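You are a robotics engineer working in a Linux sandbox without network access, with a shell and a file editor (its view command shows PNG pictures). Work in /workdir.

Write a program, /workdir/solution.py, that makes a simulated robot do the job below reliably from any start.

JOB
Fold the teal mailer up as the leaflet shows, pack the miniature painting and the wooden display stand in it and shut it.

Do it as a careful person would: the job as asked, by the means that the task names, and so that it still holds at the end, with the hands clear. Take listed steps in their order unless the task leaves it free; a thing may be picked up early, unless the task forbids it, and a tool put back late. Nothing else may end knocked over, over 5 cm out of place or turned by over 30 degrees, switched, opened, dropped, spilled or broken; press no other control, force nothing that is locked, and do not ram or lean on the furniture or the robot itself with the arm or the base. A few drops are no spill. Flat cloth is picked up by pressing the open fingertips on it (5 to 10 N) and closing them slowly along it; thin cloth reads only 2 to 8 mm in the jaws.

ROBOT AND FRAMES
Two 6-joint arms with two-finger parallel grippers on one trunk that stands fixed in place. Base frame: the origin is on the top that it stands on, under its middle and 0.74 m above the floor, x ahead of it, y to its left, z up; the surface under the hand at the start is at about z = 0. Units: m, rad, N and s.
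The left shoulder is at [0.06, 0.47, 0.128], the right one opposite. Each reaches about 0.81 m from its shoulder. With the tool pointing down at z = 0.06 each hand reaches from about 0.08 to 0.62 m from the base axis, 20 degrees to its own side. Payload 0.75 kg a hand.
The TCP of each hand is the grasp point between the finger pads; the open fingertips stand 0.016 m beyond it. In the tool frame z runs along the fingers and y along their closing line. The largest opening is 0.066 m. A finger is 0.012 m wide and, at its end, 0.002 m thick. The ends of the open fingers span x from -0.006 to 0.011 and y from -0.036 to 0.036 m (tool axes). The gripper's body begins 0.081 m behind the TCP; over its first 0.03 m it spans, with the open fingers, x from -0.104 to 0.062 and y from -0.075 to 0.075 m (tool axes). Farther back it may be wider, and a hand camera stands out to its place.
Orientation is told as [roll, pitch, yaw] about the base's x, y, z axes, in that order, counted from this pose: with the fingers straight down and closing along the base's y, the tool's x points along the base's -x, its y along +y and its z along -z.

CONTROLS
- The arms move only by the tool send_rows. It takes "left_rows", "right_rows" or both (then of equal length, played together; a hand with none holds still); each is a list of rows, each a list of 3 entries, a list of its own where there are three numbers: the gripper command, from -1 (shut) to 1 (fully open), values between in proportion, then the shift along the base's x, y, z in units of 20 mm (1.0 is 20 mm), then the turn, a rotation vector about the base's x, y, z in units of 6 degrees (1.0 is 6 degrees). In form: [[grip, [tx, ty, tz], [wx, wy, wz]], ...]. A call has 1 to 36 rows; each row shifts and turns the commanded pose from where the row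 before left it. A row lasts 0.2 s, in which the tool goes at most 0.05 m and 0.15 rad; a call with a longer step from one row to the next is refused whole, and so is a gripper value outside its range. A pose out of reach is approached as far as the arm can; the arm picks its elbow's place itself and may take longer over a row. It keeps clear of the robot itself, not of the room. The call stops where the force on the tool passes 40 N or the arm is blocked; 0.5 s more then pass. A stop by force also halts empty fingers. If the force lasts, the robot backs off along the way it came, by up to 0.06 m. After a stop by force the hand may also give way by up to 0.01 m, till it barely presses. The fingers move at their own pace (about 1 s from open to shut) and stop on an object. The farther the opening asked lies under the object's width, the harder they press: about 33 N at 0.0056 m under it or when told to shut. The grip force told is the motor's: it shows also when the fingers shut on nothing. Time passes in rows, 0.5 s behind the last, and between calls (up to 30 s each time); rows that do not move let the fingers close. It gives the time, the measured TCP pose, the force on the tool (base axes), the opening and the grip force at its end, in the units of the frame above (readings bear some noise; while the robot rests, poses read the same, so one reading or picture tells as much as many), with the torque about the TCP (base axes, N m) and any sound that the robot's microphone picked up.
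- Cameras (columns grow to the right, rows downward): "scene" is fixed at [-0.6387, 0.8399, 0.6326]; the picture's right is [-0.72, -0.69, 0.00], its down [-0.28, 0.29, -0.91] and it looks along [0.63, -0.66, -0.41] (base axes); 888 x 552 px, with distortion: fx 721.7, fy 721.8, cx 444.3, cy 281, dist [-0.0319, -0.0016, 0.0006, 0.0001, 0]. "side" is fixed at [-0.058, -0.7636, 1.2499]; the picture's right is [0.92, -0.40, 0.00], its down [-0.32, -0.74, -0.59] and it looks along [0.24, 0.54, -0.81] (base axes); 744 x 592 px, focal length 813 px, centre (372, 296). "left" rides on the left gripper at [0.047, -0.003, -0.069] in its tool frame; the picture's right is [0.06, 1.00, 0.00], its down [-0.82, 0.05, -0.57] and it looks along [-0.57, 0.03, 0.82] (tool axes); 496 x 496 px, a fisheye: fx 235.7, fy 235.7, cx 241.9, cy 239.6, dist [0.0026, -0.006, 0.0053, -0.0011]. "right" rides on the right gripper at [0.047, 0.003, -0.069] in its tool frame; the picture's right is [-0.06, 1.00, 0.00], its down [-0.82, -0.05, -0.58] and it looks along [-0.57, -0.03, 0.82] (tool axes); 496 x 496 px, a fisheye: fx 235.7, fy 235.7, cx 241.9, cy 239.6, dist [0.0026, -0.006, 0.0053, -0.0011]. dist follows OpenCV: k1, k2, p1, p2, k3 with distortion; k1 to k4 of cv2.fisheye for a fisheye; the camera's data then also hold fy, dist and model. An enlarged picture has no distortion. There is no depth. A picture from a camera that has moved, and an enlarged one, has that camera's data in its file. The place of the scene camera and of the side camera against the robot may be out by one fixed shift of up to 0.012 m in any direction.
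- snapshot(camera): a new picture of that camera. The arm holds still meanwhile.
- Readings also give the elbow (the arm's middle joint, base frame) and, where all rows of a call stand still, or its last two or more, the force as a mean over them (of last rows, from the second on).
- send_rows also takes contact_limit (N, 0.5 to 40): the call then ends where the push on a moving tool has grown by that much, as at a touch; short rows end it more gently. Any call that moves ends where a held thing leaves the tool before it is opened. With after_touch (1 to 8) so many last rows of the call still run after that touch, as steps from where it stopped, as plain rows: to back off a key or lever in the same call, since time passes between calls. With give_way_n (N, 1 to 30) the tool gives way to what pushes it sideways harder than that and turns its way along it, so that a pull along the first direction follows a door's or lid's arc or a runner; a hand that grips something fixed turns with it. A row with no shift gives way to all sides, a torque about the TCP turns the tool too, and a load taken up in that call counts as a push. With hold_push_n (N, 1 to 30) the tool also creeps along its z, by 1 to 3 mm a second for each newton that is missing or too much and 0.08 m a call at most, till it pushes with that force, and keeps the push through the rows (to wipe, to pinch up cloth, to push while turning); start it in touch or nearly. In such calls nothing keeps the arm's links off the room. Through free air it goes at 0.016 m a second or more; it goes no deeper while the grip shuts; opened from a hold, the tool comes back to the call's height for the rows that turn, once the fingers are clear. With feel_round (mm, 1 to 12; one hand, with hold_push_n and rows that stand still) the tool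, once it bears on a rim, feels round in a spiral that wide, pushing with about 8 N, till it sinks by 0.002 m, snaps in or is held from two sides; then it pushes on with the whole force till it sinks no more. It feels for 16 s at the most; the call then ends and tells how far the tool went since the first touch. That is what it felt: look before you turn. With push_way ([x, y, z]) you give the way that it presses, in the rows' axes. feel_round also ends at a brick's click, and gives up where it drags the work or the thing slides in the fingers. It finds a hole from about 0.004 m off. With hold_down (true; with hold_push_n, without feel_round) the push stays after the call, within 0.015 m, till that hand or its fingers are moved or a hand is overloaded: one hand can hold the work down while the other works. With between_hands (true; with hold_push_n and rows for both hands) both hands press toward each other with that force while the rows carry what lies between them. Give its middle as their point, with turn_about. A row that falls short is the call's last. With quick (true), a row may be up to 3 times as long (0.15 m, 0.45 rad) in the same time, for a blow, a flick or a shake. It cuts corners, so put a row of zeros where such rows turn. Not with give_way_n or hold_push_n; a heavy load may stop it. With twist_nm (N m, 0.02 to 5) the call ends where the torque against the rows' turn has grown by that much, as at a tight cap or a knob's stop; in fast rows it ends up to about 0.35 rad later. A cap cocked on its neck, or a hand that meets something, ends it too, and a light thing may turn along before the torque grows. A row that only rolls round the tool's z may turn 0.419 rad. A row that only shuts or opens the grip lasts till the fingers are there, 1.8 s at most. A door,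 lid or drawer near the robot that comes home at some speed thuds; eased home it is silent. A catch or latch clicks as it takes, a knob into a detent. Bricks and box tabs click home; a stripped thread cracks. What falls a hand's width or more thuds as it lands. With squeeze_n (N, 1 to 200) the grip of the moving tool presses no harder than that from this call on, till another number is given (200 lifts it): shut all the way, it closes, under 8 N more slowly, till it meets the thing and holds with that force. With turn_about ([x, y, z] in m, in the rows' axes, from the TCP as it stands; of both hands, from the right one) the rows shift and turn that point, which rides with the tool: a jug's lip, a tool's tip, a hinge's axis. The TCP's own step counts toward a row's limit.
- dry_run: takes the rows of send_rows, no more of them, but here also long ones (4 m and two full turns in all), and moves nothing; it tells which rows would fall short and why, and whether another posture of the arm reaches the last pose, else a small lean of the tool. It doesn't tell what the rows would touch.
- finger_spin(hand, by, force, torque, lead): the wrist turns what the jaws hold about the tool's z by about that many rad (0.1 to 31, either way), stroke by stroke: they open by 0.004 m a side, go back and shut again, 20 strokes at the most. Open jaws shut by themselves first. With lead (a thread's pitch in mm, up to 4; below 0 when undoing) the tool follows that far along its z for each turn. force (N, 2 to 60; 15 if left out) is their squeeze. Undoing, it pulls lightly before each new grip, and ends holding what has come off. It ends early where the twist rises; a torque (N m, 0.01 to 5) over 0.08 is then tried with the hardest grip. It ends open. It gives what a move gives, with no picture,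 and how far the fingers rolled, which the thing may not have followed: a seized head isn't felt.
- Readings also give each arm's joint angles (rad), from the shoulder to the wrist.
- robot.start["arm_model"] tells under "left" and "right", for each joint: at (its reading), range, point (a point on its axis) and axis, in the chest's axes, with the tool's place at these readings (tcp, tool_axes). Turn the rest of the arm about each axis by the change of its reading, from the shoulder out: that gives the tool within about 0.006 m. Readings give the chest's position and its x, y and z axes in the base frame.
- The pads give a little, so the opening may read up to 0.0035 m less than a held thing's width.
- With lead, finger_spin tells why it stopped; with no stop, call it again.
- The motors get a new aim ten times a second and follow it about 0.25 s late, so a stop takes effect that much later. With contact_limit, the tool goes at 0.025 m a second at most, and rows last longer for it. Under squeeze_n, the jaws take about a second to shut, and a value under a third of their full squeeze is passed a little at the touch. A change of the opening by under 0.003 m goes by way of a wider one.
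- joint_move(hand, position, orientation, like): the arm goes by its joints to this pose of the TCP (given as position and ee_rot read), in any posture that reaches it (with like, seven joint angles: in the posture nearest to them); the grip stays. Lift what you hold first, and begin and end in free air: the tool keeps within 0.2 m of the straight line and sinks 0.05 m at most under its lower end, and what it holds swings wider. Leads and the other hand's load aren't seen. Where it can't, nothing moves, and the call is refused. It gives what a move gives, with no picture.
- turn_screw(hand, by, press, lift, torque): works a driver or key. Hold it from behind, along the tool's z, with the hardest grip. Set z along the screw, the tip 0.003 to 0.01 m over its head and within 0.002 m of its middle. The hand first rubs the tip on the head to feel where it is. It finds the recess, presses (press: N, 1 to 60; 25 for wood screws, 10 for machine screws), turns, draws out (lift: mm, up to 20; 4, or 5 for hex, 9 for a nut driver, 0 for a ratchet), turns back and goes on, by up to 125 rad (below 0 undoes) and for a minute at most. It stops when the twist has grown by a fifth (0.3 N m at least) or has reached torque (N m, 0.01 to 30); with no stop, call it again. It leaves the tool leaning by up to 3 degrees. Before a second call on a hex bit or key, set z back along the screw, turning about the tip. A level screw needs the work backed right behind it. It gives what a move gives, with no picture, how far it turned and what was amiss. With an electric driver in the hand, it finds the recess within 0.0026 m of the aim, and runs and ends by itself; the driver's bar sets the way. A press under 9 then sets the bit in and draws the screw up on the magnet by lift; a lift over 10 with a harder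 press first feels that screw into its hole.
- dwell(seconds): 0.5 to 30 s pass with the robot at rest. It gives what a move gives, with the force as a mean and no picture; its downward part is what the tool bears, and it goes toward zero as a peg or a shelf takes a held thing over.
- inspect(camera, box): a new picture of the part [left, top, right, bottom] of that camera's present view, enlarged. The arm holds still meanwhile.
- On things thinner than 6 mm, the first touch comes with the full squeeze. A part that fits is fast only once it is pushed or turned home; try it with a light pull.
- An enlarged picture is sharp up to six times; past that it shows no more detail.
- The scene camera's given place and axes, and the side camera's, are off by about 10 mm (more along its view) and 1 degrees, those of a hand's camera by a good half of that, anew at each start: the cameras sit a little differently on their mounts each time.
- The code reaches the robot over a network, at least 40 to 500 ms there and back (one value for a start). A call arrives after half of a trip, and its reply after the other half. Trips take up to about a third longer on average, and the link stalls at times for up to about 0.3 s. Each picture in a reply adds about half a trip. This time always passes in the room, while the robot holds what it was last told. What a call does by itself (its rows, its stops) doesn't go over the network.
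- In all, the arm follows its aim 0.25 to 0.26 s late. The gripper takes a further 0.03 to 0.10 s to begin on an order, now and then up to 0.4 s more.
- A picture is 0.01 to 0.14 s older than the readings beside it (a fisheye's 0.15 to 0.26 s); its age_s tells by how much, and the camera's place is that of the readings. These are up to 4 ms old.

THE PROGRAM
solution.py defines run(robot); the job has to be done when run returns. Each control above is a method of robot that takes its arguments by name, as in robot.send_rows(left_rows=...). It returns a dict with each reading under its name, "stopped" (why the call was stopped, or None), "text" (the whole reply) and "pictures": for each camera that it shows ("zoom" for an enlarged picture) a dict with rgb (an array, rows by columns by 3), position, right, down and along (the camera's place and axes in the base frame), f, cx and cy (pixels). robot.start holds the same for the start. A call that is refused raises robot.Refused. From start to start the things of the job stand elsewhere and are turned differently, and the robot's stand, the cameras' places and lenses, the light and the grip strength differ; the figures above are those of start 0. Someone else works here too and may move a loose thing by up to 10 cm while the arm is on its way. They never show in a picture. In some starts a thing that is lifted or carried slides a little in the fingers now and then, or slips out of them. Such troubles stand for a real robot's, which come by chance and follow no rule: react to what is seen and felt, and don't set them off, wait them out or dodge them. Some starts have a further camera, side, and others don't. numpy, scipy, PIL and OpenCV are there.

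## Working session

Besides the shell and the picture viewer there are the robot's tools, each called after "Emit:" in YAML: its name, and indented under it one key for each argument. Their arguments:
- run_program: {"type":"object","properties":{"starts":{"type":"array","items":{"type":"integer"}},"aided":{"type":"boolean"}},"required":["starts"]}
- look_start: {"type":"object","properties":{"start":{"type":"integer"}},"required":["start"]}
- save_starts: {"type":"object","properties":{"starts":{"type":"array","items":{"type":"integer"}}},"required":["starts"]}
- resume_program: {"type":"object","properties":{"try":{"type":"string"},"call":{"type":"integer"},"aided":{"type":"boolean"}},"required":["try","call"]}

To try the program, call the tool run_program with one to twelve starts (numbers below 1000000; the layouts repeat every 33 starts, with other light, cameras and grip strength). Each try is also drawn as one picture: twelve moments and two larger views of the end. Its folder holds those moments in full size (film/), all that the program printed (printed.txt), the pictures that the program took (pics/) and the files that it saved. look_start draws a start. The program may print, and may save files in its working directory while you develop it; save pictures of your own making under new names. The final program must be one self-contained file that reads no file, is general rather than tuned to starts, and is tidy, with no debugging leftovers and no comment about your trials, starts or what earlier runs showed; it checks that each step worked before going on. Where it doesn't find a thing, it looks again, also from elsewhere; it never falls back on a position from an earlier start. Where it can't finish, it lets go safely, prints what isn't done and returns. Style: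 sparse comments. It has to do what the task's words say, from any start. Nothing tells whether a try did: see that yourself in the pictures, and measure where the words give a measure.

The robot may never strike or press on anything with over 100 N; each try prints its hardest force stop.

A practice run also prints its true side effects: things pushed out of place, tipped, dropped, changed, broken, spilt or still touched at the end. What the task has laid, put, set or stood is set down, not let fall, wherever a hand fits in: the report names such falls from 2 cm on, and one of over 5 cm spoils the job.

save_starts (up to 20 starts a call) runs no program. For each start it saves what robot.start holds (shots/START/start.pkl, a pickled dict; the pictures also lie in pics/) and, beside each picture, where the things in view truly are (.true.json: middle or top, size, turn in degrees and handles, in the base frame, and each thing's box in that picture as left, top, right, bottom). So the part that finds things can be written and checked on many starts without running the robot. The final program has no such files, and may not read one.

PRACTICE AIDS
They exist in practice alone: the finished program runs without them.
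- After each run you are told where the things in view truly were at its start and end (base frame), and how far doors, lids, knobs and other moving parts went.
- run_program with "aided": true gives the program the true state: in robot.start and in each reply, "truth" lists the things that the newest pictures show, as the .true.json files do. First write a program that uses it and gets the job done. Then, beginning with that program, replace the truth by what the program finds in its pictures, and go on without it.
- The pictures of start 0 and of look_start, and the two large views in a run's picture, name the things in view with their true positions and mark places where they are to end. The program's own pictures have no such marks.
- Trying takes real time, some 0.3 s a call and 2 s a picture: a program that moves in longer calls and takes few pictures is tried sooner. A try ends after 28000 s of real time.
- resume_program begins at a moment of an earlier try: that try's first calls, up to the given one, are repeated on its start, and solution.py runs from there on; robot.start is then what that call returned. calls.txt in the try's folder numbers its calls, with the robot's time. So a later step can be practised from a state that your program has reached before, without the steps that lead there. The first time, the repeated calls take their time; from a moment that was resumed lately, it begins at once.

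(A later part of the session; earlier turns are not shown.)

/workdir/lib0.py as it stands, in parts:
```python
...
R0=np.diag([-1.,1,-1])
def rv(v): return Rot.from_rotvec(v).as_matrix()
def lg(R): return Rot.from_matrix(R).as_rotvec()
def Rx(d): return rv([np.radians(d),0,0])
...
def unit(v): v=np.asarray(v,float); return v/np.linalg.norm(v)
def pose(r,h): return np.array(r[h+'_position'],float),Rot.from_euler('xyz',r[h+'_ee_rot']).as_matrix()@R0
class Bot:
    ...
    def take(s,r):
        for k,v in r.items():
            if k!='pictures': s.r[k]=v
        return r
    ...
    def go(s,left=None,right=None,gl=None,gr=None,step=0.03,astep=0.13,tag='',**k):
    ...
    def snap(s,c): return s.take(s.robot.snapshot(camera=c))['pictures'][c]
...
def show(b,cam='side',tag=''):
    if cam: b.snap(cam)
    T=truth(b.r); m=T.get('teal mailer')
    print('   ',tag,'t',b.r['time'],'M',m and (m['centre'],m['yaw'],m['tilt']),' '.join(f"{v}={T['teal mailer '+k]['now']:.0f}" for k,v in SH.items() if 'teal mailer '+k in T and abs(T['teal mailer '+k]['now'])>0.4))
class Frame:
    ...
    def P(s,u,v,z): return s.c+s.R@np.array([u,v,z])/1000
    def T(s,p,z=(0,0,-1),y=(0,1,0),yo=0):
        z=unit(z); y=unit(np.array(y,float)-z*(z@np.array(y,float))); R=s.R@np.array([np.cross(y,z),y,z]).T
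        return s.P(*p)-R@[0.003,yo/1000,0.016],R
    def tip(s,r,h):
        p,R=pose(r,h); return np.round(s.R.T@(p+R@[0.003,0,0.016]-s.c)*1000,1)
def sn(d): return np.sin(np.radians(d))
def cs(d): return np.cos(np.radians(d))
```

Emit:
run_program:
  starts: [23,2,31]
  aided: true

```text
start 23: the program ran to its end; ended at 160 s after 147 calls; force stops 0; side effects: none; picture: runs/009_start23/film.png
truly, at the start (base frame, m): teal mailer middle [0.217, 0.042, 0.002], turned -84.0 degrees; miniature painting middle [0.35, 0.441, 0.008], turned 47.0 degrees; teal mailer inside top [0.221, 0.042, 0.003], turned -84.0 degrees; wooden display stand middle [0.066, -0.298, 0.008], turned -8.0 degrees; teal mailer right back ear middle [0.326, -0.083, 0.002], turned to 0.0 degrees (shut 90.0, open 0.0); teal mailer right lid wing middle [0.423, -0.059, 0.002], turned to 0.0 degrees (shut 90.0, open 0.0); teal mailer right outer wall middle [0.23, -0.098, 0.002], turned to 0.0 degrees (shut 90.0, open 0.0); teal mailer right wall top middle [0.233, -0.132, 0.002], turned to 0.0 degrees (shut 90.0, open 0.0); teal mailer back wall middle [0.314, 0.051, 0.002], turned to -0.0 degrees (shut 90.0, open 0.0); teal mailer right inner wall middle [0.237, -0.166, 0.002], turned to 0.0 degrees (shut 90.0, open 0.0); orange colour block middle [0.338, -0.24, 0.008], turned -7.0 degrees; teal mailer lid middle [0.41, 0.06, 0.002], turned to -0.0 degrees (shut 90.0, open 0.0); teal mailer right front ear middle [0.133, -0.102, 0.002], turned to -0.0 degrees (shut 90.0, open 0.0); teal mailer left back ear middle [0.3, 0.185, 0.002], turned to 0.0 degrees (shut 90.0, open 0.0); teal mailer tuck flap middle [0.503, 0.069, 0.002], turned to -0.0 degrees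 (shut 90.0, open 0.0); teal mailer left outer wall middle [0.203, 0.181, 0.002], turned to 0.0 degrees (shut 90.0, open 0.0)
truly, at the end (base frame, m): teal mailer middle [0.217, 0.042, 0.002], turned -84.0 degrees; miniature painting middle [0.35, 0.441, 0.008], turned 47.0 degrees; teal mailer inside top [0.221, 0.042, 0.003], turned -84.0 degrees; wooden display stand middle [0.066, -0.298, 0.008], turned -8.0 degrees; teal mailer left inner wall middle [0.197, 0.25, 0.002], turned to 0.0 degrees (shut 90.0, open 0.0); orange colour block middle [0.338, -0.24, 0.008], turned -7.0 degrees; teal mailer left wall top middle [0.2, 0.216, 0.002], turned to 0.0 degrees (shut 90.0, open 0.0); teal mailer left back ear middle [0.3, 0.185, 0.002], turned to 0.0 degrees (shut 90.0, open 0.0); teal mailer left outer wall middle [0.203, 0.181, 0.002], turned to 0.0 degrees (shut 90.0, open 0.0); teal mailer right inner wall middle [0.237, -0.166, 0.002], turned to 0.0 degrees (shut 90.0, open 0.0); leaflet middle [0.534, -0.308, 0.133], turned -89.0 degrees; teal mailer right wall top middle [0.233, -0.132, 0.002], turned to 0.0 degrees (shut 90.0, open 0.0); teal mailer left lid wing middle [0.4, 0.181, 0.002], turned to 0.0 degrees (shut 90.0, open 0.0); teal mailer left front ear middle [0.107, 0.167, 0.002], turned to -0.0 degrees (shut 90.0, open 0.0); teal mailer right outer wall middle [0.23, -0.098, 0.002], turned to 0.0 degrees (shut 90.0, open 0.0); teal mailer right front ear middle [0.133, -0.102, 0.002], turned to -0.0 degrees (shut 90.0, open 0.0)
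truly, parts that move: teal mailer right back ear turns from 90 (shut) to 0 (open) degrees: 0 at the start, 0 to 0 on the way, 0 at the end; teal mailer right lid wing turns from 90 (shut) to 0 (open) degrees: 0 at the start, 0 to 0 on the way, 0 at the end; teal mailer right outer wall turns from 90 (shut) to 0 (open) degrees: 0 at the start, 0 to 0 on the way, 0 at the end; teal mailer right wall top turns from 90 (shut) to 0 (open) degrees: 0 at the start, 0 to 0 on the way, 0 at the end; teal mailer back wall turns from 90 (shut) to 0 (open) degrees: -0 at the start, -0 to -0 on the way, -0 at the end; teal mailer right inner wall turns from 90 (shut) to 0 (open) degrees: 0 at the start, 0 to 0 on the way, 0 at the end; teal mailer lid turns from 90 (shut) to 0 (open) degrees: -0 at the start, -0 to -0 on the way, -0 at the end; teal mailer right front ear turns from 90 (shut) to 0 (open) degrees: -0 at the start, -0 to -0 on the way, -0 at the end
 [ 2.8 -1.3 -3.9] F [1.7, 5.8, 0.8] w 0.0655
130  r at [ 170. -161.   58.] err [ 4.8 -7.5  1.6] [ 2.3  2.1 -5.5] F [0.6, 0.4, 1.3] w 0.0655
132  r at [185. -54. 103.] err [  2.9 -10.3  -3.9] [ 1.2 -2.6 -5.3] F [-1.7, -4.5, -0.2] w 0.0655
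134  r at [175. -51. 105.] err [  2.6 -10.8  -7.9] [ 0.5 -2.5 -5.3] F [-0.6, -3.0, -2.1] w 0.0655
136  r at [ 179. -196.  137.] err [ 2.2 -5.6 -2.9] [ 1.9  1.9 -5.7] F [2.8, 4.0, 0.0] w 0.0
138  r at [297.  15. 106.] err [ 0.3 -9.9 -5.5] [ 1.1 -1.9 -5.7] F [-2.1, -4.8, -1.2] w 0.0661
140  r at [293.  16. 105.] err [ 2.7 -7.2 -6.7] [ 0.7 -2.1 -5.8] F [1.1, 3.6, 1.0] w 0.0661
142  r at [300. -41.  78.] err [  2.3  -7.4 -11. ] [ 2.4 -1.1 -4.9] F [3.1, 4.7, -1.0] w 0.0661
144  r at [ 295. -195.  131.] err [ 2.1 -5.6 -3.3] [ 2.5 -0.9 -4.9] F [2.8, 3.1, 0.1] w 0.0661
146  r at [ 289. -201.  142.] err [ 0.6 -8.  -7.9] [ 2.3 -0.6 -5.2] F [0.8, -0.4, -3.2] w 0.0661
148  r at [ 252. -363.  246.] err [ 2.  -3.3 -4. ] [ 3.6 -1.4 -4.8] F [0.3, 0.4, -3.0] w 0.0661
............................................................................................................................................................................................................................................................................................................................................................................................................................................................................................................................................................................................................................................................................................................................................................................................................................................................................................................................................................................................................................................................................................................................................................................................................................................................................................................................................................................................................................................................................................................................................................

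start 2: the program ran to its end; ended at 151 s after 147 calls; force stops 0; side effects: none; picture: runs/009_start2/film.png
truly, at the start (base frame, m): teal mailer middle [0.179, 0.086, 0.002], turned -96.0 degrees; miniature painting middle [0.418, 0.399, 0.008], turned -112.0 degrees; teal mailer inside top [0.183, 0.086, 0.003], turned -96.0 degrees; wooden display stand middle [0.162, -0.361, 0.008], turned -157.0 degrees; teal mailer right lid wing middle [0.361, -0.055, 0.002], turned to 0.0 degrees (shut 90.0, open 0.0); teal mailer right back ear middle [0.261, -0.058, 0.002], turned to 0.0 degrees (shut 90.0, open 0.0); teal mailer lid middle [0.373, 0.065, 0.002], turned to -0.0 degrees (shut 90.0, open 0.0); teal mailer back wall middle [0.277, 0.076, 0.002], turned to -0.0 degrees (shut 90.0, open 0.0); orange colour block middle [0.338, -0.24, 0.008], turned -7.0 degrees; teal mailer right outer wall middle [0.164, -0.053, 0.002], turned to 0.0 degrees (shut 90.0, open 0.0); teal mailer tuck flap middle [0.465, 0.055, 0.002], turned to -0.0 degrees (shut 90.0, open 0.0); teal mailer right wall top middle [0.16, -0.087, 0.002], turned to 0.0 degrees (shut 90.0, open 0.0); teal mailer right inner wall middle [0.157, -0.121, 0.002], turned to 0.0 degrees (shut 90.0, open 0.0); teal mailer left back ear middle [0.29, 0.21, 0.002], turned to 0.0 degrees (shut 90.0, open 0.0); teal mailer left outer wall middle [0.194, 0.226, 0.002], turned to 0.0 degrees (shut 90.0, open 0.0); teal mailer left lid wing middle [0.387, 0.185, 0.002], turned to 0.0 degrees (shut 90.0, open 0.0)
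truly, at the end (base frame, m): teal mailer middle [0.179, 0.086, 0.002], turned -96.0 degrees; miniature painting middle [0.418, 0.399, 0.008], turned -112.0 degrees; teal mailer inside top [0.183, 0.086, 0.003], turned -96.0 degrees; wooden display stand middle [0.162, -0.361, 0.008], turned -157.0 degrees; teal mailer left inner wall middle [0.202, 0.294, 0.002], turned to 0.0 degrees (shut 90.0, open 0.0); teal mailer left wall top middle [0.198, 0.26, 0.002], turned to 0.0 degrees (shut 90.0, open 0.0); orange colour block middle [0.338, -0.24, 0.008], turned -7.0 degrees; teal mailer left outer wall middle [0.194, 0.226, 0.002], turned to 0.0 degrees (shut 90.0, open 0.0); teal mailer left back ear middle [0.29, 0.21, 0.002], turned to 0.0 degrees (shut 90.0, open 0.0); teal mailer left front ear middle [0.098, 0.231, 0.002], turned to -0.0 degrees (shut 90.0, open 0.0); leaflet middle [0.525, -0.32, 0.133], turned -89.0 degrees; teal mailer left lid wing middle [0.387, 0.185, 0.002], turned to 0.0 degrees (shut 90.0, open 0.0); teal mailer right inner wall middle [0.157, -0.121, 0.002], turned to 0.0 degrees (shut 90.0, open 0.0); teal mailer right wall top middle [0.16, -0.087, 0.002], turned to 0.0 degrees (shut 90.0, open 0.0); teal mailer back wall middle [0.277, 0.076, 0.002], turned to -0.0 degrees (shut 90.0, open 0.0); teal mailer right back ear middle [0.261, -0.058, 0.002], turned to 0.0 degrees (shut 90.0, open 0.0)
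truly, parts that move: teal mailer right lid wing turns from 90 (shut) to 0 (open) degrees: 0 at the start, 0 to 0 on the way, 0 at the end; teal mailer right back ear turns from 90 (shut) to 0 (open) degrees: 0 at the start, 0 to 0 on the way, 0 at the end; teal mailer lid turns from 90 (shut) to 0 (open) degrees: -0 at the start, -0 to -0 on the way, -0 at the end; teal mailer back wall turns from 90 (shut) to 0 (open) degrees: -0 at the start, -0 to -0 on the way, -0 at the end; teal mailer right outer wall turns from 90 (shut) to 0 (open) degrees: 0 at the start, 0 to 0 on the way, 0 at the end; teal mailer tuck flap turns from 90 (shut) to 0 (open) degrees: -0 at the start, -0 to -0 on the way, -0 at the end; teal mailer right wall top turns from 90 (shut) to 0 (open) degrees: 0 at the start, 0 to 0 on the way, 0 at the end; teal mailer right inner wall turns from 90 (shut) to 0 (open) degrees: 0 at the start, 0 to 0 on the way, 0 at the end
1.4 -3.4] F [2.5, 6.9, 0.5] w 0.0656
130  r at [ 169. -160.   58.] err [ 4.1 -6.8  0.9] [ 2.1  1.9 -5. ] F [-0.3, 0.3, 1.7] w 0.0656
132  r at [185. -54. 105.] err [  2.1 -10.2  -2.2] [ 0.9 -2.7 -4.7] F [-1.2, -3.9, -1.6] w 0.0656
134  r at [175. -51. 107.] err [  2.2 -10.8  -6.5] [ 0.4 -2.6 -4.9] F [-1.1, -3.9, -1.2] w 0.0656
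136  r at [ 180. -198.  136.] err [ 2.4 -7.6 -4.1] [ 1.8  1.7 -5.2] F [2.1, 3.7, 0.0] w 0.0003
138  r at [298.  12. 106.] err [  0.7 -12.2  -6.1] [ 0.6 -2.  -5. ] F [-2.9, -4.8, -0.3] w 0.0656
140  r at [293.  15. 106.] err [ 3.4 -8.5 -5.3] [ 0.8 -1.8 -5.2] F [2.2, 2.8, 1.0] w 0.0656
142  r at [299. -40.  78.] err [  0.6  -6.8 -11.5] [ 1.9 -1.  -4.4] F [1.6, 5.1, -1.1] w 0.0656
144  r at [ 295. -194.  131.] err [ 2.3 -4.7 -3.4] [ 2.2 -1.  -4.5] F [1.6, 3.1, 0.3] w 0.0656
146  r at [ 288. -201.  142.] err [-0.7 -8.2 -7.5] [ 2.  -0.6 -4.6] F [-0.5, 1.1, -3.5] w 0.0656
148  r at [ 250. -366.  246.] err [-0.5 -5.8 -3.6] [ 3.2 -1.1 -4.2] F [0.7, -0.2, -2.3] w 0.0656
............................................................................................................................................................................................................................................................................................................................................................................................................................................................................................................................................................................................................................................................................................................................................................................................................................................................................................................................................................................................................................................................................................................................................................................................................................................................................................................................................................................................................................................................................................................................................................

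start 31: the program ran to its end; ended at 218 s after 147 calls; force stops 0; side effects: none; picture: runs/009_start31/film.png
truly, at the start (base frame, m): teal mailer middle [0.217, 0.02, 0.002], turned -73.0 degrees; miniature painting middle [0.307, 0.279, 0.008], turned 56.0 degrees; teal mailer inside top [0.221, 0.021, 0.003], turned -73.0 degrees; wooden display stand middle [0.085, -0.268, 0.008], turned 16.0 degrees; teal mailer left lid wing middle [0.37, 0.192, 0.002], turned to 0.0 degrees (shut 90.0, open 0.0); teal mailer left back ear middle [0.271, 0.177, 0.002], turned to 0.0 degrees (shut 90.0, open 0.0); teal mailer lid middle [0.403, 0.076, 0.002], turned to -0.0 degrees (shut 90.0, open 0.0); teal mailer right outer wall middle [0.257, -0.114, 0.002], turned to 0.0 degrees (shut 90.0, open 0.0); teal mailer back wall middle [0.311, 0.048, 0.002], turned to -0.0 degrees (shut 90.0, open 0.0); teal mailer tuck flap middle [0.492, 0.102, 0.002], turned to -0.0 degrees (shut 90.0, open 0.0); blue colour block middle [0.538, 0.22, 0.008], turned -177.0 degrees; teal mailer right wall top middle [0.267, -0.148, 0.002], turned to 0.0 degrees (shut 90.0, open 0.0); teal mailer right back ear middle [0.348, -0.082, 0.002], turned to 0.0 degrees (shut 90.0, open 0.0); teal mailer right inner wall middle [0.276, -0.18, 0.002], turned to 0.0 degrees (shut 90.0, open 0.0); teal mailer left outer wall middle [0.177, 0.154, 0.002], turned to 0.0 degrees (shut 90.0, open 0.0); teal mailer left wall top middle [0.167, 0.188, 0.002], turned to 0.0 degrees (shut 90.0, open 0.0)
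truly, at the end (base frame, m): teal mailer middle [0.217, 0.02, 0.002], turned -73.0 degrees; miniature painting middle [0.307, 0.279, 0.008], turned 56.0 degrees; teal mailer inside top [0.221, 0.021, 0.003], turned -73.0 degrees; wooden display stand middle [0.085, -0.268, 0.008], turned 16.0 degrees; orange colour block middle [0.338, -0.24, 0.008], turned -7.0 degrees; teal mailer left inner wall middle [0.157, 0.221, 0.002], turned to 0.0 degrees (shut 90.0, open 0.0); teal mailer right inner wall middle [0.276, -0.18, 0.002], turned to 0.0 degrees (shut 90.0, open 0.0); leaflet middle [0.517, -0.294, 0.133], turned -91.0 degrees; teal mailer left back ear middle [0.271, 0.177, 0.002], turned to 0.0 degrees (shut 90.0, open 0.0); teal mailer left wall top middle [0.167, 0.188, 0.002], turned to 0.0 degrees (shut 90.0, open 0.0); teal mailer right wall top middle [0.267, -0.148, 0.002], turned to 0.0 degrees (shut 90.0, open 0.0); teal mailer left lid wing middle [0.37, 0.192, 0.002], turned to 0.0 degrees (shut 90.0, open 0.0); teal mailer left outer wall middle [0.177, 0.154, 0.002], turned to 0.0 degrees (shut 90.0, open 0.0); teal mailer right front ear middle [0.162, -0.137, 0.002], turned to -0.0 degrees (shut 90.0, open 0.0); teal mailer right outer wall middle [0.257, -0.114, 0.002], turned to 0.0 degrees (shut 90.0, open 0.0); teal mailer right back ear middle [0.348, -0.082, 0.002], turned to 0.0 degrees (shut 90.0, open 0.0)
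truly, parts that move: teal mailer left lid wing turns from 90 (shut) to 0 (open) degrees: 0 at the start, 0 to 0 on the way, 0 at the end; teal mailer left back ear turns from 90 (shut) to 0 (open) degrees: 0 at the start, 0 to 0 on the way, 0 at the end; teal mailer lid turns from 90 (shut) to 0 (open) degrees: -0 at the start, -0 to -0 on the way, -0 at the end; teal mailer right outer wall turns from 90 (shut) to 0 (open) degrees: 0 at the start, 0 to 0 on the way, 0 at the end; teal mailer back wall turns from 90 (shut) to 0 (open) degrees: -0 at the start, -0 to -0 on the way, -0 at the end; teal mailer tuck flap turns from 90 (shut) to 0 (open) degrees: -0 at the start, -0 to -0 on the way, -0 at the end; teal mailer right wall top turns from 90 (shut) to 0 (open) degrees: 0 at the start, 0 to 0 on the way, 0 at the end; teal mailer right back ear turns from 90 (shut) to 0 (open) degrees: 0 at the start, 0 to 0 on the way, 0 at the end
-1.  -3.1] F [2.2, 7.1, 0.4] w 0.066
130  r at [ 168. -158.   59.] err [ 3.  -5.1  2.2] [ 2.1  1.7 -4.7] F [0.8, 0.4, 1.7] w 0.066
132  r at [184. -57. 104.] err [  1.3 -13.   -3.5] [ 0.9 -2.5 -4.5] F [-1.0, -4.4, -1.2] w 0.066
134  r at [174. -52. 107.] err [  1.1 -11.8  -6.2] [ 0.5 -2.5 -4.6] F [-1.5, -3.1, -1.3] w 0.066
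136  r at [ 179. -196.  136.] err [ 1.5 -5.7 -3.8] [ 1.6  1.9 -4.7] F [3.2, 3.0, -0.6] w 0.0001
138  r at [297.  14. 106.] err [  0.1 -11.2  -5.7] [ 0.9 -1.8 -4.7] F [-1.1, -4.4, -0.7] w 0.0661
140  r at [292.  15. 104.] err [ 1.9 -8.5 -7.3] [ 0.6 -1.7 -4.8] F [1.0, 3.3, -0.1] w 0.0661
142  r at [299. -40.  76.] err [  1.2  -6.1 -13. ] [ 1.8 -0.9 -4.3] F [3.0, 4.4, -2.7] w 0.0661
144  r at [ 293. -194.  129.] err [ 0.7 -4.7 -4.7] [ 1.8 -0.8 -4.1] F [2.8, 2.5, 1.1] w 0.0661
146  r at [ 287. -201.  140.] err [ -1.1  -8.1 -10.3] [ 1.5 -0.4 -4. ] F [0.7, 0.3, -3.7] w 0.0661
148  r at [ 253. -365.  244.] err [ 2.8 -4.6 -6.3] [ 3.2 -1.  -3.9] F [-0.1, 0.0, -2.7] w 0.0661
............................................................................................................................................................................................................................................................................................................................................................................................................................................................................................................................................................................................................................................................................................................................................................................................................................................................................................................................................................................................................................................................................................................................................................................................................................................................................................................................................................................................................................................................................................................................................................
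```

```bash
cd /workdir; grep -v '^\.\.' runs/009_start23/printed.txt | cut -c1-75 | awk 'NR%2==0' | head -40
```

```text
2  r at [ 252. -358.  258.] err [2.4 2.3 7.5] [ 0.5 -0.4 -0.3] F [2.5, 0.7,
5  l at [215.  82.  54.] err [-2.2  7.7  0. ] [ 1.  -0.4  0.7] F [-1.1, 3.7
9  l at [217. -17.  82.] err [ 0.8  6.3 -1.9] [ 1.1 -0.7 -0.1] F [-1.9, 4.7
13  l at [308. 116. 118.] err [-4.   2.2  0.2] [-0.  -0.1  0.5] F [-3.9, 3.
17  l at [276.  91.  84.] err [-3.3  4.8 -0.3] [ 0.7 -0.8 -0.3] F [-2.1, 2.
21  l at [273. -13. 147.] err [ 2.5 13.  -7. ] [-1.7 -2.2  1.6] F [-2.6, 7.
25  l at [282.  65.  74.] err [ -2.6  16.8 -13.8] [-1.1  0.3  2.5] F [-0.2,
29  l at [164. 125. 159.] err [  0.5  16.2 -10.4] [-2.1  1.7  1.3] F [0.2, 
33  l at [167. 168.  68.] err [-1.4 16.5 -2.9] [-2.5  2.2  2. ] F [-1.5, 2.
37  l at [205. -60.  58.] err [  0.9  15.9 -21.4] [-1.   0.8  1.5] F [4.3, 
41  l at [194.   9.  54.] err [-0.4 17.3 -6. ] [-1.7  3.1  1.1] F [-1.1, 3.
45  l at [223.  99. 144.] err [ -0.9  15.2 -15.2] [-1.8  0.6  1.3] F [0.9, 
49  l at [174.  -6.  79.] err [ 2.4 14.4 -6.8] [-1.  -2.5  1.6] F [1.2, -2.
53  l at [180.  76. 146.] err [ 1.5 13.9 -6.1] [-2.   2.6  0.4] F [1.1, -2.
57  l at [277. -28. 138.] err [-1.3 17.  -7.5] [-2.  -1.4  1.4] F [-1.9, 5.
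61  l at [217. 214. 138.] err [-3.6 15.5 -9.5] [-2.2  0.3  0.9] F [0.0, -1.
65  l at [228. 205.  82.] err [-1.4 13.4 -5.4] [-0.8 -2.4  1.4] F [2.0, -4.
69  l at [274. 105. 148.] err [-5.  15.6 -6.7] [-2.2  2.6  1.6] F [-2.2, 3.
73  l at [225.  32. 119.] err [-2.2 16.2 -7.2] [-2.6  1.1  1.3] F [-2.5, 5.
76  r at [259. -94.  90.] err [-3.7 -5.4  2.8] [-0.2  1.1 -0.1] F [-2.1, -3
80  r at [ 227. -140.  118.] err [0.4 0.1 0.8] [-0.3  0.2  0.5] F [1.5, 5.2
84  r at [183.  23. 120.] err [-1.4 -3.3 -0. ] [ 0.1  0.2 -0.4] F [-2.1, -4
88  r at [163.  43.  97.] err [-0.5 -3.7  0.5] [-0.4 -0.9 -0.4] F [-0.3, -5
92  r at [202.  49. 136.] err [-0.6 -0.6 -9.9] [-1.4  0.  -0.4] F [1.0, 5.2
96  r at [ 161. -152.   62.] err [-2.1 -0.4  3.9] [-0.7 -0.7 -0.1] F [1.6, 
100  r at [280. -44.  62.] err [-2.3 -6.2  1. ] [-0.1 -0.3 -0.9] F [-1.4, -
104  r at [228.  49. 119.] err [ 5.5 -9.2 -5.8] [ 2.8 -0.6 -5.3] F [-0.7, -
108  r at [269.  51.  54.] err [  3.4 -11.1 -17.7] [ 1.6 -0.3 -5. ] F [2.9,
112  r at [282.  53.  82.] err [  4.5 -11.  -17.7] [ 2.1 -0.3 -4.8] F [2.2,
116  r at [ 286. -112.  104.] err [  4.9 -10.   -9.2] [-0.7 -4.5 -3.3] F [2
120  r at [274.  -7.  81.] err [  1.2 -12.4  -6. ] [ 4.   3.2 -2.6] F [-2.3
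124  r at [191.  -0. 108.] err [  3.9 -11.9  -5.7] [ 1.  -2.6 -5. ] F [-1.3
128  r at [272. -18. 162.] err [  2.6  -6.5 -13.7] [ 2.8 -1.3 -3.9] F [1.7,
132  r at [185. -54. 103.] err [  2.9 -10.3  -3.9] [ 1.2 -2.6 -5.3] F [-1.7
136  r at [ 179. -196.  137.] err [ 2.2 -5.6 -2.9] [ 1.9  1.9 -5.7] F [2.8,
140  r at [293.  16. 105.] err [ 2.7 -7.2 -6.7] [ 0.7 -2.1 -5.8] F [1.1, 3.
144  r at [ 295. -195.  131.] err [ 2.1 -5.6 -3.3] [ 2.5 -0.9 -4.9] F [2.8,
148  r at [ 252. -363.  246.] err [ 2.  -3.3 -4. ] [ 3.6 -1.4 -4.8] F [0.3,
```

```bash
cd /workdir; cat > kin.py <<'E'
import numpy as np
from lib0 import *
IDX=[0,1,3,4,5,6]
def skew(a): return np.array([[0,-a[2],a[1]],[a[2],0,-a[0]],[-a[1],a[0],0]])
class Kin:
    def __init__(s,start,h):
        m=start['arm_model'][h]; C=np.array(start['chest axes']).T; c=np.array(start['chest position'])
        s.at=np.array(m['at'])[IDX]; s.range=np.array(m['range'])[IDX]
        s.pt=np.array(m['point'])[IDX]@C.T+c; s.ax=np.array([unit(a) for a in np.array(m['axis'])[IDX]@C.T])
        s.tcp=C@m['tcp']+c; s.R=Rot.from_matrix(C@np.array(m['tool_axes']).T).as_matrix()
        s.K=[skew(a) for a in s.ax]; s.K2=[k@k for k in s.K]
    def fk(s,q,full=False):
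        R=np.eye(3); t=np.zeros(3); A=np.zeros((6,3)); P=np.zeros((6,3))
        for j in range(6):
            A[j]=R@s.ax[j]; P[j]=R@s.pt[j]+t
            d=q[j]-s.at[j]; R=R@(np.eye(3)+np.sin(d)*s.K[j]+(1-np.cos(d))*s.K2[j]); t=P[j]-R@s.pt[j]
        p=R@s.tcp+t
        J=np.vstack([np.cross(A,p-P).T,A.T])
        return (p,R@s.R,J,A,P) if full else (p,R@s.R,J)
    def ik(s,p,R,q,n=30):
        q=np.array(q,float)
        for i in range(n):
            a,A,J=s.fk(q); e=np.r_[p-a,lg(R@A.T)]
            if np.abs(e).max()<1e-6: break
            d=np.linalg.solve(J.T@J+1e-6*np.eye(6),J.T@e); q+=d*min(1,0.4/np.abs(d).max())
        return q
def joints(r,h): return np.array(r[h+'_joint angles'])[IDX]
E
cat > id1.py <<'E'
from kin import *
st,log=pickle.load(open('runs/009_start23/cal.pkl','rb'))
for h in ('left','right'):
    K=Kin(st,h); n=0
    for hh,c,r,pic in log:
        if hh!=h: continue
        n+=1
        if n>(8 if h=='left' else 16): break
        q=joints(r,h); p,R,J=K.fk(q); pm,Rm=pose(r,h)
        qm=K.ik(pm,Rm,q); qc=K.ik(*c,q)
        tau=J.T@np.r_[r[h+'_force'],r[h+'_moment']]
        print(h[0],np.round((p-pm)*1000,1),'q',np.round(q,2),'e',np.round((qm-qc)*1000,1),'tau',np.round(tau,2))
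E
python3 id1.py
```

```text
l [-0.2 -0.1 -0.2] q [ 1.05 -0.04  2.17 -0.05  0.88  1.96] e [  4.8 -17.    9.6 -15.4  17.4  17.6] tau [-0.15 -0.04  0.82 -0.    0.61  0.03]
l [0.3 0.2 0.3] q [ 1.23  0.16  2.03 -0.13  0.62  2.03] e [  7.6 -15.9  19.6 -30.9  13.1  38.6] tau [-0.18 -0.23  1.02  0.02  0.71  0.03]
l [-0.2 -0.3  0.3] q [ 1.23  0.16  2.04 -0.14  0.6   2.05] e [  5.7   0.3   6.4 -34.7   6.7  42.2] tau [-0.18 -0.08 -0.89 -0.04 -0.41  0.05]
l [-0.4  0.1 -0.3] q [ 1.26  0.54  1.28 -0.02  1.24  2.28] e [  1.8  -8.6  20.3 -18.8   3.5   4.2] tau [ 0.2   0.14  1.31  0.04  0.96 -0.01]
l [-0.1 -0.3  0.8] q [0.88 0.42 1.4  0.2  1.59 0.75] e [ 1.5  8.9 19.2  2.1 -8.5 13.4] tau [ 0.16  0.99  0.52  0.04 -0.23 -0.02]
l [ 0.  -0.   0.3] q [0.87 0.46 1.32 0.2  1.62 0.74] e [  2.9 -17.   27.2   1.9 -13.    8.6] tau [ 0.43  0.42  1.5   0.09  0.86 -0.01]
l [ 0.3  0.2 -0. ] q [ 1.1  -0.05  2.32 -0.33  0.55  1.67] e [ 2.8  0.5  0.9 -5.4 16.   9.9] tau [ 0.22  0.31 -0.9   0.02 -0.57  0.02]
l [-0.5  0.4 -0.1] q [1.01 0.18 1.87 0.13 0.8  1.61] e [  8.8 -14.9  20.3 -25.   -3.3  15.5] tau [ 0.19 -0.28  0.8  -0.02  0.53 -0.02]
r [-0.4 -0.2  0.1] q [ 1.18  0.18  1.84 -0.24  0.92  0.3 ] e [ -4.5 -18.3  11.5  24.2  14.5 -17.7] tau [-0.03  0.54  1.68  0.23  0.97  0.07]
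r [-0.2 -0.3 -0.1] q [ 1.22  0.14  1.8  -0.27  1.26  0.9 ] e [ -1.2   4.8   9.5   1.1   0.2 -11.1] tau [ 0.13  1.11  0.56  0.11 -0.34 -0.03]
r [-0.1  0.2  0.5] q [ 1.24  0.12  1.82 -0.27  1.26  0.92] e [ -1.7   2.3  -6.    2.4   7.2 -13.2] tau [ 0.36 -0.09 -1.64 -0.08 -1.04  0.  ]
r [-0.  -0.1 -0.3] q [ 1.39  0.22  1.84 -0.28  0.93  2.19] e [  7.3 -13.8  -5.2 -16.1  20.   13.4] tau [ 0.21 -0.82 -0.69  0.04 -0.1   0.04]
r [-0.  -0.3 -0.2] q [ 1.11  0.28  1.78  0.95  0.75 -0.11] e [ -0.5 -12.   20.5  12.4  -8.5  -6.6] tau [ 0.42 -0.16  1.28 -0.3   0.7  -0.04]
r [ 0.1  0.  -0.1] q [ 1.1   0.25  1.83  0.96  0.75 -0.12] e [ 1.2 14.4 -3.3 10.2 -0.1  3.3] tau [-0.    0.67 -0.96  0.27 -0.75  0.03]
r [-0.6  0.1  0. ] q [ 1.47  0.4   1.52 -0.33  0.89  2.37] e [  7.7  -7.5  11.7 -24.9   7.8  23.5] tau [-0.34  0.1   1.35  0.1   0.84  0.03]
r [-0.1 -0.2 -0.3] q [ 1.38  0.36  1.48 -0.27  0.88  1.6 ] e [  3.2  17.7  12.8 -13.2   6.1  15. ] tau [ 0.4   1.44  0.99  0.2   0.24 -0.02]
r [-0.3  0.  -0.5] q [ 1.38  0.36  1.47 -0.27  0.87  1.59] e [  4.2  19.1  -1.9 -10.1   9.6  13.8] tau [ 0.19  0.55 -0.94 -0.03 -0.75 -0.01]
r [-0.6  0.2  0.4] q [1.26 0.54 1.33 0.35 1.1  1.48] e [  4.7 -17.5  23.6 -18.9 -12.4  14.6] tau [ 0.74  0.61  1.72 -0.06  1.01 -0.02]
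r [-0.  -0.  -0.2] q [ 1.09 -0.17  2.6   1.55  0.3   0.15] e [ 20.6 -22.4  -4.1 -88.4 -27.1 100. ] tau [-0.17  0.2  -0.74  0.11 -0.07  0.01]
r [-0.2  0.2  0.1] q [ 1.08 -0.2   2.6   1.47  0.3   0.24] e [ 15.8 -20.9  12.3 -50.7 -27.9  74.2] tau [-0.11  0.44  0.26 -0.04 -0.19 -0.  ]
r [ 0.3 -0.1  0.1] q [1.05 0.26 1.89 0.2  0.51 1.35] e [  3.2 -21.3  28.8 -22.9 -11.9  32.9] tau [-0.38 -0.15  1.22 -0.13  0.64 -0.02]
r [0.  0.1 0.6] q [1.19 1.01 0.26 0.18 2.01 0.78] e [-22.3 -13.    9.   27.4 -68.1  76. ] tau [-0.36 -0.16  0.07 -0.06  0.28 -0.01]
r [ 0.5 -0.1  0.5] q [1.2  1.03 0.25 0.17 2.01 0.78] e [-22.5  -9.7  13.5  25.2 -63.4  71.6] tau [-0.1   0.09  0.27 -0.03  0.42  0.  ]
r [-0.1  0.2 -0. ] q [1.16 0.67 1.3  0.58 1.1  0.88] e [  -8.6  -42.1  139.1   15.9 -117.3   27.7] tau [-0.48 -0.02 -1.91  0.23 -1.48 -0.02]
```

```bash
cd /workdir; (cat lib0.py; tail -n +3 kin.py) > solution.py; cat >> solution.py <<'E'
import sys,io
def run(robot):
    so=sys.stdout; sys.stdout=open('log.txt','w')
    b=Bot(robot); F=Frame(robot.start); log=[]
    K={h:Kin(robot.start,h) for h in ('left','right')}
    tg={'left':(np.array([0.22,0.13,0.12]),Rx(-10)@R0),'right':(np.array([0.25,-0.17,0.10]),Rx(30)@R0)}
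    b.go(**tg)
    q0={h:K[h].ik(*tg[h],joints(b.r,h)) for h in K}
    for j in range(6):
        for d in list(np.r_[np.arange(1,9),np.arange(7,-9,-1),np.arange(-7,1)]*0.007)+[0.15,0,-0.15,0]:
            q={h:q0[h]+np.eye(6)[j]*d for h in K}
            r=b.go(**{h:K[h].fk(q[h])[:2] for h in K},step=0.02,astep=0.06)
            log.append((j,d,q,{k:v for k,v in r.items() if k not in('pictures','truth')}))
    pickle.dump(({k:v for k,v in robot.start.items() if k!='pictures'},log),open('fr.pkl','wb'))
    sys.stdout.close(); sys.stdout=so
E
```

```text
(no output)
```

Emit:
run_program:
  starts: [23]
  aided: true

```text
start 23: the program ran to its end; ended at 193 s after 217 calls; force stops 0; side effects: none; picture: runs/010_start23/film.png
truly, at the start (base frame, m): teal mailer middle [0.217, 0.042, 0.002], turned -84.0 degrees; miniature painting middle [0.35, 0.441, 0.008], turned 47.0 degrees; teal mailer inside top [0.221, 0.042, 0.003], turned -84.0 degrees; wooden display stand middle [0.066, -0.298, 0.008], turned -8.0 degrees; teal mailer right back ear middle [0.326, -0.083, 0.002], turned to 0.0 degrees (shut 90.0, open 0.0); teal mailer right lid wing middle [0.423, -0.059, 0.002], turned to 0.0 degrees (shut 90.0, open 0.0); teal mailer right outer wall middle [0.23, -0.098, 0.002], turned to 0.0 degrees (shut 90.0, open 0.0); teal mailer right wall top middle [0.233, -0.132, 0.002], turned to 0.0 degrees (shut 90.0, open 0.0); teal mailer back wall middle [0.314, 0.051, 0.002], turned to -0.0 degrees (shut 90.0, open 0.0); teal mailer right inner wall middle [0.237, -0.166, 0.002], turned to 0.0 degrees (shut 90.0, open 0.0); orange colour block middle [0.338, -0.24, 0.008], turned -7.0 degrees; teal mailer lid middle [0.41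, 0.06, 0.002], turned to -0.0 degrees (shut 90.0, open 0.0); teal mailer right front ear middle [0.133, -0.102, 0.002], turned to -0.0 degrees (shut 90.0, open 0.0); teal mailer left back ear middle [0.3, 0.185, 0.002], turned to 0.0 degrees (shut 90.0, open 0.0); teal mailer tuck flap middle [0.503, 0.069, 0.002], turned to -0.0 degrees (shut 90.0, open 0.0); teal mailer left outer wall middle [0.203, 0.181, 0.002], turned to 0.0 degrees (shut 90.0, open 0.0)
truly, at the end (base frame, m): teal mailer middle [0.217, 0.042, 0.002], turned -84.0 degrees; miniature painting middle [0.35, 0.441, 0.008], turned 47.0 degrees; teal mailer inside top [0.221, 0.042, 0.003], turned -84.0 degrees; wooden display stand middle [0.066, -0.298, 0.008], turned -8.0 degrees; teal mailer right inner wall middle [0.237, -0.166, 0.002], turned to 0.0 degrees (shut 90.0, open 0.0); teal mailer right wall top middle [0.233, -0.132, 0.002], turned to 0.0 degrees (shut 90.0, open 0.0); teal mailer left outer wall middle [0.203, 0.181, 0.002], turned to 0.0 degrees (shut 90.0, open 0.0); teal mailer right outer wall middle [0.23, -0.098, 0.002], turned to 0.0 degrees (shut 90.0, open 0.0); teal mailer left wall top middle [0.2, 0.216, 0.002], turned to 0.0 degrees (shut 90.0, open 0.0); orange colour block middle [0.338, -0.24, 0.008], turned -7.0 degrees; teal mailer left back ear middle [0.3, 0.185, 0.002], turned to 0.0 degrees (shut 90.0, open 0.0); teal mailer right back ear middle [0.326, -0.083, 0.002], turned to 0.0 degrees (shut 90.0, open 0.0); teal mailer left front ear middle [0.107, 0.167, 0.002], turned to -0.0 degrees (shut 90.0, open 0.0); teal mailer left inner wall middle [0.197, 0.25, 0.002], turned to 0.0 degrees (shut 90.0, open 0.0); teal mailer right front ear middle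 [0.133, -0.102, 0.002], turned to -0.0 degrees (shut 90.0, open 0.0); teal mailer back wall middle [0.314, 0.051, 0.002], turned to -0.0 degrees (shut 90.0, open 0.0)
truly, parts that move: teal mailer right back ear turns from 90 (shut) to 0 (open) degrees: 0 at the start, 0 to 0 on the way, 0 at the end; teal mailer right lid wing turns from 90 (shut) to 0 (open) degrees: 0 at the start, 0 to 0 on the way, 0 at the end; teal mailer right outer wall turns from 90 (shut) to 0 (open) degrees: 0 at the start, 0 to 0 on the way, 0 at the end; teal mailer right wall top turns from 90 (shut) to 0 (open) degrees: 0 at the start, 0 to 0 on the way, 0 at the end; teal mailer back wall turns from 90 (shut) to 0 (open) degrees: -0 at the start, -0 to -0 on the way, -0 at the end; teal mailer right inner wall turns from 90 (shut) to 0 (open) degrees: 0 at the start, 0 to 0 on the way, 0 at the end; teal mailer lid turns from 90 (shut) to 0 (open) degrees: -0 at the start, -0 to -0 on the way, -0 at the end; teal mailer right front ear turns from 90 (shut) to 0 (open) degrees: -0 at the start, -0 to -0 on the way, -0 at the end
```

```bash
cd /workdir; cat > id2.py <<'E'
from kin import *
st,log=pickle.load(open('runs/010_start23/fr.pkl','rb'))
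for h in ('left','right'):
    print(h,log[0][2][h])
    for j in range(6):
        print(j,' '.join('%d'%round(1000*(joints(r,h)-q[h])[j]) for jj,d,q,r in log if jj==j))
print(set(l for _,_,_,r in log for l in r['text'].split('\n') if not l.startswith(('left_','right_','time','left joints','right joints'))))
E
python3 id2.py
```

```text
left [1.0951 0.0207 1.9258 0.0943 1.0425 1.0462]
0 1 1 1 -1 1 3 -1 -1 6 6 6 10 5 8 6 5 5 8 5 5 6 5 8 3 -2 3 1 -2 -1 1 -2 -2 1 5 4 -1
1 -19 -16 -21 -21 -18 -19 -23 -23 -16 -9 -2 3 7 3 7 3 3 5 7 5 5 5 5 7 0 -9 -16 -21 -19 -21 -21 -21 -19 5 5 -21
2 11 4 6 6 6 6 6 4 11 18 22 16 20 18 20 20 20 18 18 18 20 22 18 20 13 8 6 6 4 6 4 4 6 15 15 8
3 -12 -9 -16 -12 -7 -14 -10 -16 -9 -7 -7 -5 -2 -3 -3 -1 -1 -5 -5 -1 -1 -1 -3 -5 -10 -8 -5 -10 -10 -7 -12 -8 -10 -1 2 -17
4 -4 -7 -5 -4 -7 -4 -2 -4 3 3 3 3 2 2 2 7 7 5 0 0 5 5 4 2 -7 -10 -10 -9 -7 -9 -7 -11 -7 5 3 -2
5 5 3 1 3 5 3 5 3 10 8 6 13 12 17 13 12 10 8 6 12 10 5 3 10 3 3 1 1 1 10 6 5 1 10 12 6
right [ 0.8178 -0.1227  2.2567  0.5694  0.6947  0.4237]
0 -1 -5 -6 -5 -6 -3 -5 -1 2 2 4 2 2 4 4 2 2 -1 1 1 -1 -1 -1 1 -5 -3 -3 -5 -5 -5 -3 -5 -1 2 0 -5
1 -20 -24 -25 -25 -29 -25 -25 -29 -22 -15 -8 -8 -10 -4 -3 -6 -4 -4 -4 -4 -4 -4 -3 -4 -13 -20 -24 -24 -20 -22 -25 -24 -29 -8 -1 -27
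2 -2 1 -2 0 -2 0 -2 0 7 10 14 12 12 10 14 14 12 10 12 14 10 9 12 14 7 2 2 0 0 0 -2 1 0 14 12 -4
3 -9 -2 -4 -11 -9 -4 -9 -9 -2 0 3 2 3 3 5 -4 -2 2 4 5 2 4 5 5 0 -7 -3 -3 -3 -2 0 -7 -16 -4 9 -14
4 -2 -2 1 -2 -4 -6 -4 -2 6 10 8 15 15 10 15 8 10 12 7 12 3 10 10 9 5 -2 -4 -4 0 -2 -4 -4 0 10 8 5
5 12 14 18 11 7 7 17 10 17 17 19 16 12 19 11 18 4 5 19 16 11 9 12 6 11 2 12 7 16 11 4 11 19 18 10 9
{'chest position: [0.0, 0.0001, 0.1281]', 'chest axes: [[1.0, 0.0, 0.0], [0.0, 1.0, 0.0], [0.0, 0.0, 1.0]]'}
```

```bash
cd /workdir; cat > lib1.py <<'E'
import sys
DEAD=np.array([3.5,12,7,4,5.5,3])*1e-3
class Arm:
    def __init__(s,start,h):
        s.h=h; s.K=Kin(start,h); s.cmd=pose(start,h); s.des=s.cmd
        s.q=s.K.ik(*s.des,joints(start,h)); s.dir=np.zeros(6); s.bias=np.array([0,-8,8,0,0,0])*1e-3; s.g=1.
    def plan(s,way,step,astep):
        p,R=s.des; out=[]
        for q,Q in way:
            w=lg(Q@R.T); n=max(1,int(np.ceil(np.linalg.norm(q-p)/step-1e-6)),int(np.ceil(np.linalg.norm(w)/astep-1e-6)))
            tp,tq=p+R[:,2]*0.016,q+Q[:,2]*0.016
            for k in range(1,n+1):
                Rk=rv(w*k/n)@R; out.append((tp+(tq-tp)*k/n-Rk[:,2]*0.016,Rk))
            p,R=q,Q
        return out
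    def rows(s,path):
        out=[]
        for p,R in path:
            q=s.K.ik(p,R,s.q)
            a,A,_=s.K.fk(q)
            if np.linalg.norm(a-p)>0.002 or (q<s.K.range[:,0]).any() or (q>s.K.range[:,1]).any(): print('IK!',s.h,p,q)
            s.dir=np.clip(s.dir+(q-s.q)/0.002,-1,1); s.q=q; s.des=(p,R)
            c,C,_=s.K.fk(q-s.bias+DEAD*s.dir)
            d=c-s.cmd[0]; w=lg(C@s.cmd[1].T)
            k=min(1,0.049/(np.linalg.norm(d)+1e-9),0.148/(np.linalg.norm(w)+1e-9)); d,w=d*k,w*k
            s.cmd=(s.cmd[0]+d,rv(w)@s.cmd[1])
            out.append([float(s.g),list(map(float,d/0.02)),list(map(float,np.degrees(w)/6))])
        return out
class Bot2(Bot):
    def __init__(s,robot):
        s.robot=robot; s.r=dict(robot.start); s.A={h:Arm(robot.start,h) for h in ('left','right')}; s.F=None
    def go(s,left=None,right=None,gl=None,gr=None,step=0.03,astep=0.12,learn=False,tag='',**k):
        if gl is not None: s.A['left'].g=gl
        if gr is not None: s.A['right'].g=gr
        P={h:s.A[h].plan(w if isinstance(w,list) else [w],step,astep) for h,w in (('left',left),('right',right)) if w is not None}
        n=max(len(v) for v in P.values())
        for h in P: P[h]+=[P[h][-1]]*(n-len(P[h]))
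        for i in range(0,n,36):
            r=s.take(s.robot.send_rows(**{h+'_rows':s.A[h].rows(v[i:i+36]) for h,v in P.items()},**k))
            if r['stopped']:
                print('STOP',r['stopped'])
                for h in P:
                    a=s.A[h]; a.cmd=a.des=pose(s.r,h); a.q=a.K.ik(*a.des,joints(s.r,h))
                break
        for h in P:
            a=s.A[h]; q,Q=pose(s.r,h)
            if learn and not r['stopped']: a.bias=a.bias+a.K.ik(q,Q,a.q)-a.q
            print(f"{s.robot._n} {tag} {h[0]} tip",s.F.tip(s.r,h),'err',np.round((q-a.des[0])*1000,1),np.round(np.degrees(lg(Q@a.des[1].T)),1),'F',s.r[h+'_force'],'w',s.r[h+'_gripper_width'])
        return r
def run(robot):
    so=sys.stdout; sys.stdout=open('log.txt','w')
    try: main(robot)
    finally: sys.stdout.close(); sys.stdout=so
E
cat > mk.sh <<'E'
(cat lib0.py; tail -n +3 kin.py; cat lib1.py; cat $1) > solution.py
E
cat > e1.py <<'E'
def main(robot):
    b=Bot2(robot); F=b.F=Frame(robot.start)
    z=(0,sn(25),-cs(25)); u=-92
    T=lambda p,z=z: F.T(p,z,yo=-33.5)
    b.go(left=[F.T((-20,60,120)),F.T((-20,60,20))],right=[T((u,-176,120)),T((u,-176,20))],gl=-1,gr=1,learn=True)
    b.go(left=F.T((-20,60,-5)),right=T((u,-176,-2)),step=0.008)
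    b.go(right=T((u,-161,-1)),step=0.004)
    def arc(a,r,z=z,o=0): return T((u,-105-r*cs(a)-o*sn(a),1.5+r*sn(a)-o*cs(a)),z)
    b.go(right=[arc(a,56) for a in range(3,31,3)]); show(b,tag='held 30'); b.snap('right')
    b.go(right=arc(30,75)); show(b,tag='free'); b.snap('right')
    b.go(right=[T((u,-180,5)),T((u,-150,5))],step=0.01); show(b); b.snap('right')
    a0=15
    for a in [45,70,90,110,130,150]:
        zz=lambda t:(0,sn(25+max(0,t-80)*0.0),-cs(25))
        b.go(right=[arc(t,45,z,2) for t in np.arange(a0,a+1,5)],step=0.01); show(b,tag=f'held {a}'); b.snap('right')
        a0=max(15,a-55)
        b.go(right=[arc(t,45,z,2) for t in np.arange(a,a0-1,-5)],step=0.01); show(b,tag='free')
        b.take(robot.dwell(seconds=3)); show(b,None,tag='later')
    b.take(robot.dwell(seconds=15)); show(b,tag='later')
E
sh mk.sh e1.py
```

```text
(no output)
```

Emit:
run_program:
  starts: [23]
  aided: true

```text
start 23: the program ran to its end; ended at 91 s after 50 calls; force stops 0; side effects: mailer is still touched; picture: runs/011_start23/film.png
truly, at the start (base frame, m): teal mailer middle [0.217, 0.042, 0.002], turned -84.0 degrees; miniature painting middle [0.35, 0.441, 0.008], turned 47.0 degrees; teal mailer inside top [0.221, 0.042, 0.003], turned -84.0 degrees; wooden display stand middle [0.066, -0.298, 0.008], turned -8.0 degrees; teal mailer right back ear middle [0.326, -0.083, 0.002], turned to 0.0 degrees (shut 90.0, open 0.0); teal mailer right lid wing middle [0.423, -0.059, 0.002], turned to 0.0 degrees (shut 90.0, open 0.0); teal mailer right outer wall middle [0.23, -0.098, 0.002], turned to 0.0 degrees (shut 90.0, open 0.0); teal mailer right wall top middle [0.233, -0.132, 0.002], turned to 0.0 degrees (shut 90.0, open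 0.0); teal mailer back wall middle [0.314, 0.051, 0.002], turned to -0.0 degrees (shut 90.0, open 0.0); teal mailer right inner wall middle [0.237, -0.166, 0.002], turned to 0.0 degrees (shut 90.0, open 0.0); orange colour block middle [0.338, -0.24, 0.008], turned -7.0 degrees; teal mailer lid middle [0.41, 0.06, 0.002], turned to -0.0 degrees (shut 90.0, open 0.0); teal mailer right front ear middle [0.133, -0.102, 0.002], turned to -0.0 degrees (shut 90.0, open 0.0); teal mailer left back ear middle [0.3, 0.185, 0.002], turned to 0.0 degrees (shut 90.0, open 0.0); teal mailer tuck flap middle [0.503, 0.069, 0.002], turned to -0.0 degrees (shut 90.0, open 0.0); teal mailer left outer wall middle [0.203, 0.181, 0.002], turned to 0.0 degrees (shut 90.0, open 0.0)
truly, at the end (base frame, m): teal mailer middle [0.218, 0.041, 0.002], turned -85.0 degrees; miniature painting middle [0.35, 0.441, 0.008], turned 47.0 degrees; teal mailer inside top [0.222, 0.041, 0.003], turned -85.0 degrees; wooden display stand middle [0.066, -0.298, 0.008], turned -8.0 degrees; teal mailer left outer wall middle [0.205, 0.18, 0.002], turned to 0.1 degrees (shut 90.0, open 0.0); teal mailer right front ear middle [0.134, -0.103, 0.002], turned to 0.0 degrees (shut 90.0, open 0.0); teal mailer front wall middle [0.12, 0.031, 0.002], turned to 0.0 degrees (shut 90.0, open 0.0); teal mailer left front ear middle [0.109, 0.166, 0.002], turned to 0.0 degrees (shut 90.0, open 0.0); teal mailer left wall top middle [0.201, 0.215, 0.002], turned to -0.0 degrees (shut 90.0, open 0.0); teal mailer back wall middle [0.315, 0.05, 0.002], turned to 0.0 degrees (shut 90.0, open 0.0); teal mailer right outer wall middle [0.231, -0.099, 0.002], turned to 0.0 degrees (shut 90.0, open 0.0); teal mailer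 left back ear middle [0.302, 0.184, 0.002], turned to 0.0 degrees (shut 90.0, open 0.0); teal mailer left inner wall middle [0.198, 0.249, 0.002], turned to -0.0 degrees (shut 90.0, open 0.0); teal mailer right wall top middle [0.234, -0.134, 0.002], turned to -0.0 degrees (shut 90.0, open 0.0); teal mailer right inner wall middle [0.237, -0.168, 0.002], turned to -0.0 degrees (shut 90.0, open 0.0); teal mailer right back ear middle [0.327, -0.085, 0.002], turned to -0.0 degrees (shut 90.0, open 0.0)
truly, parts that move: teal mailer right back ear turns from 90 (shut) to 0 (open) degrees: 0 at the start, 0 to 0 on the way, -0 at the end; teal mailer right lid wing turns from 90 (shut) to 0 (open) degrees: 0 at the start, 0 to 0 on the way, 0 at the end; teal mailer right outer wall turns from 90 (shut) to 0 (open) degrees: 0 at the start, 0 to 0 on the way, 0 at the end; teal mailer right wall top turns from 90 (shut) to 0 (open) degrees: 0 at the start, 0 to 0 on the way, -0 at the end; teal mailer back wall turns from 90 (shut) to 0 (open) degrees: -0 at the start, -0 to -0 on the way, 0 at the end; teal mailer right inner wall turns from 90 (shut) to 0 (open) degrees: 0 at the start, 0 to 0 on the way, -0 at the end; teal mailer lid turns from 90 (shut) to 0 (open) degrees: -0 at the start, -0 to -0 on the way, -0 at the end; teal mailer right front ear turns from 90 (shut) to 0 (open) degrees: -0 at the start, -0 to -0 on the way, 0 at the end
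```

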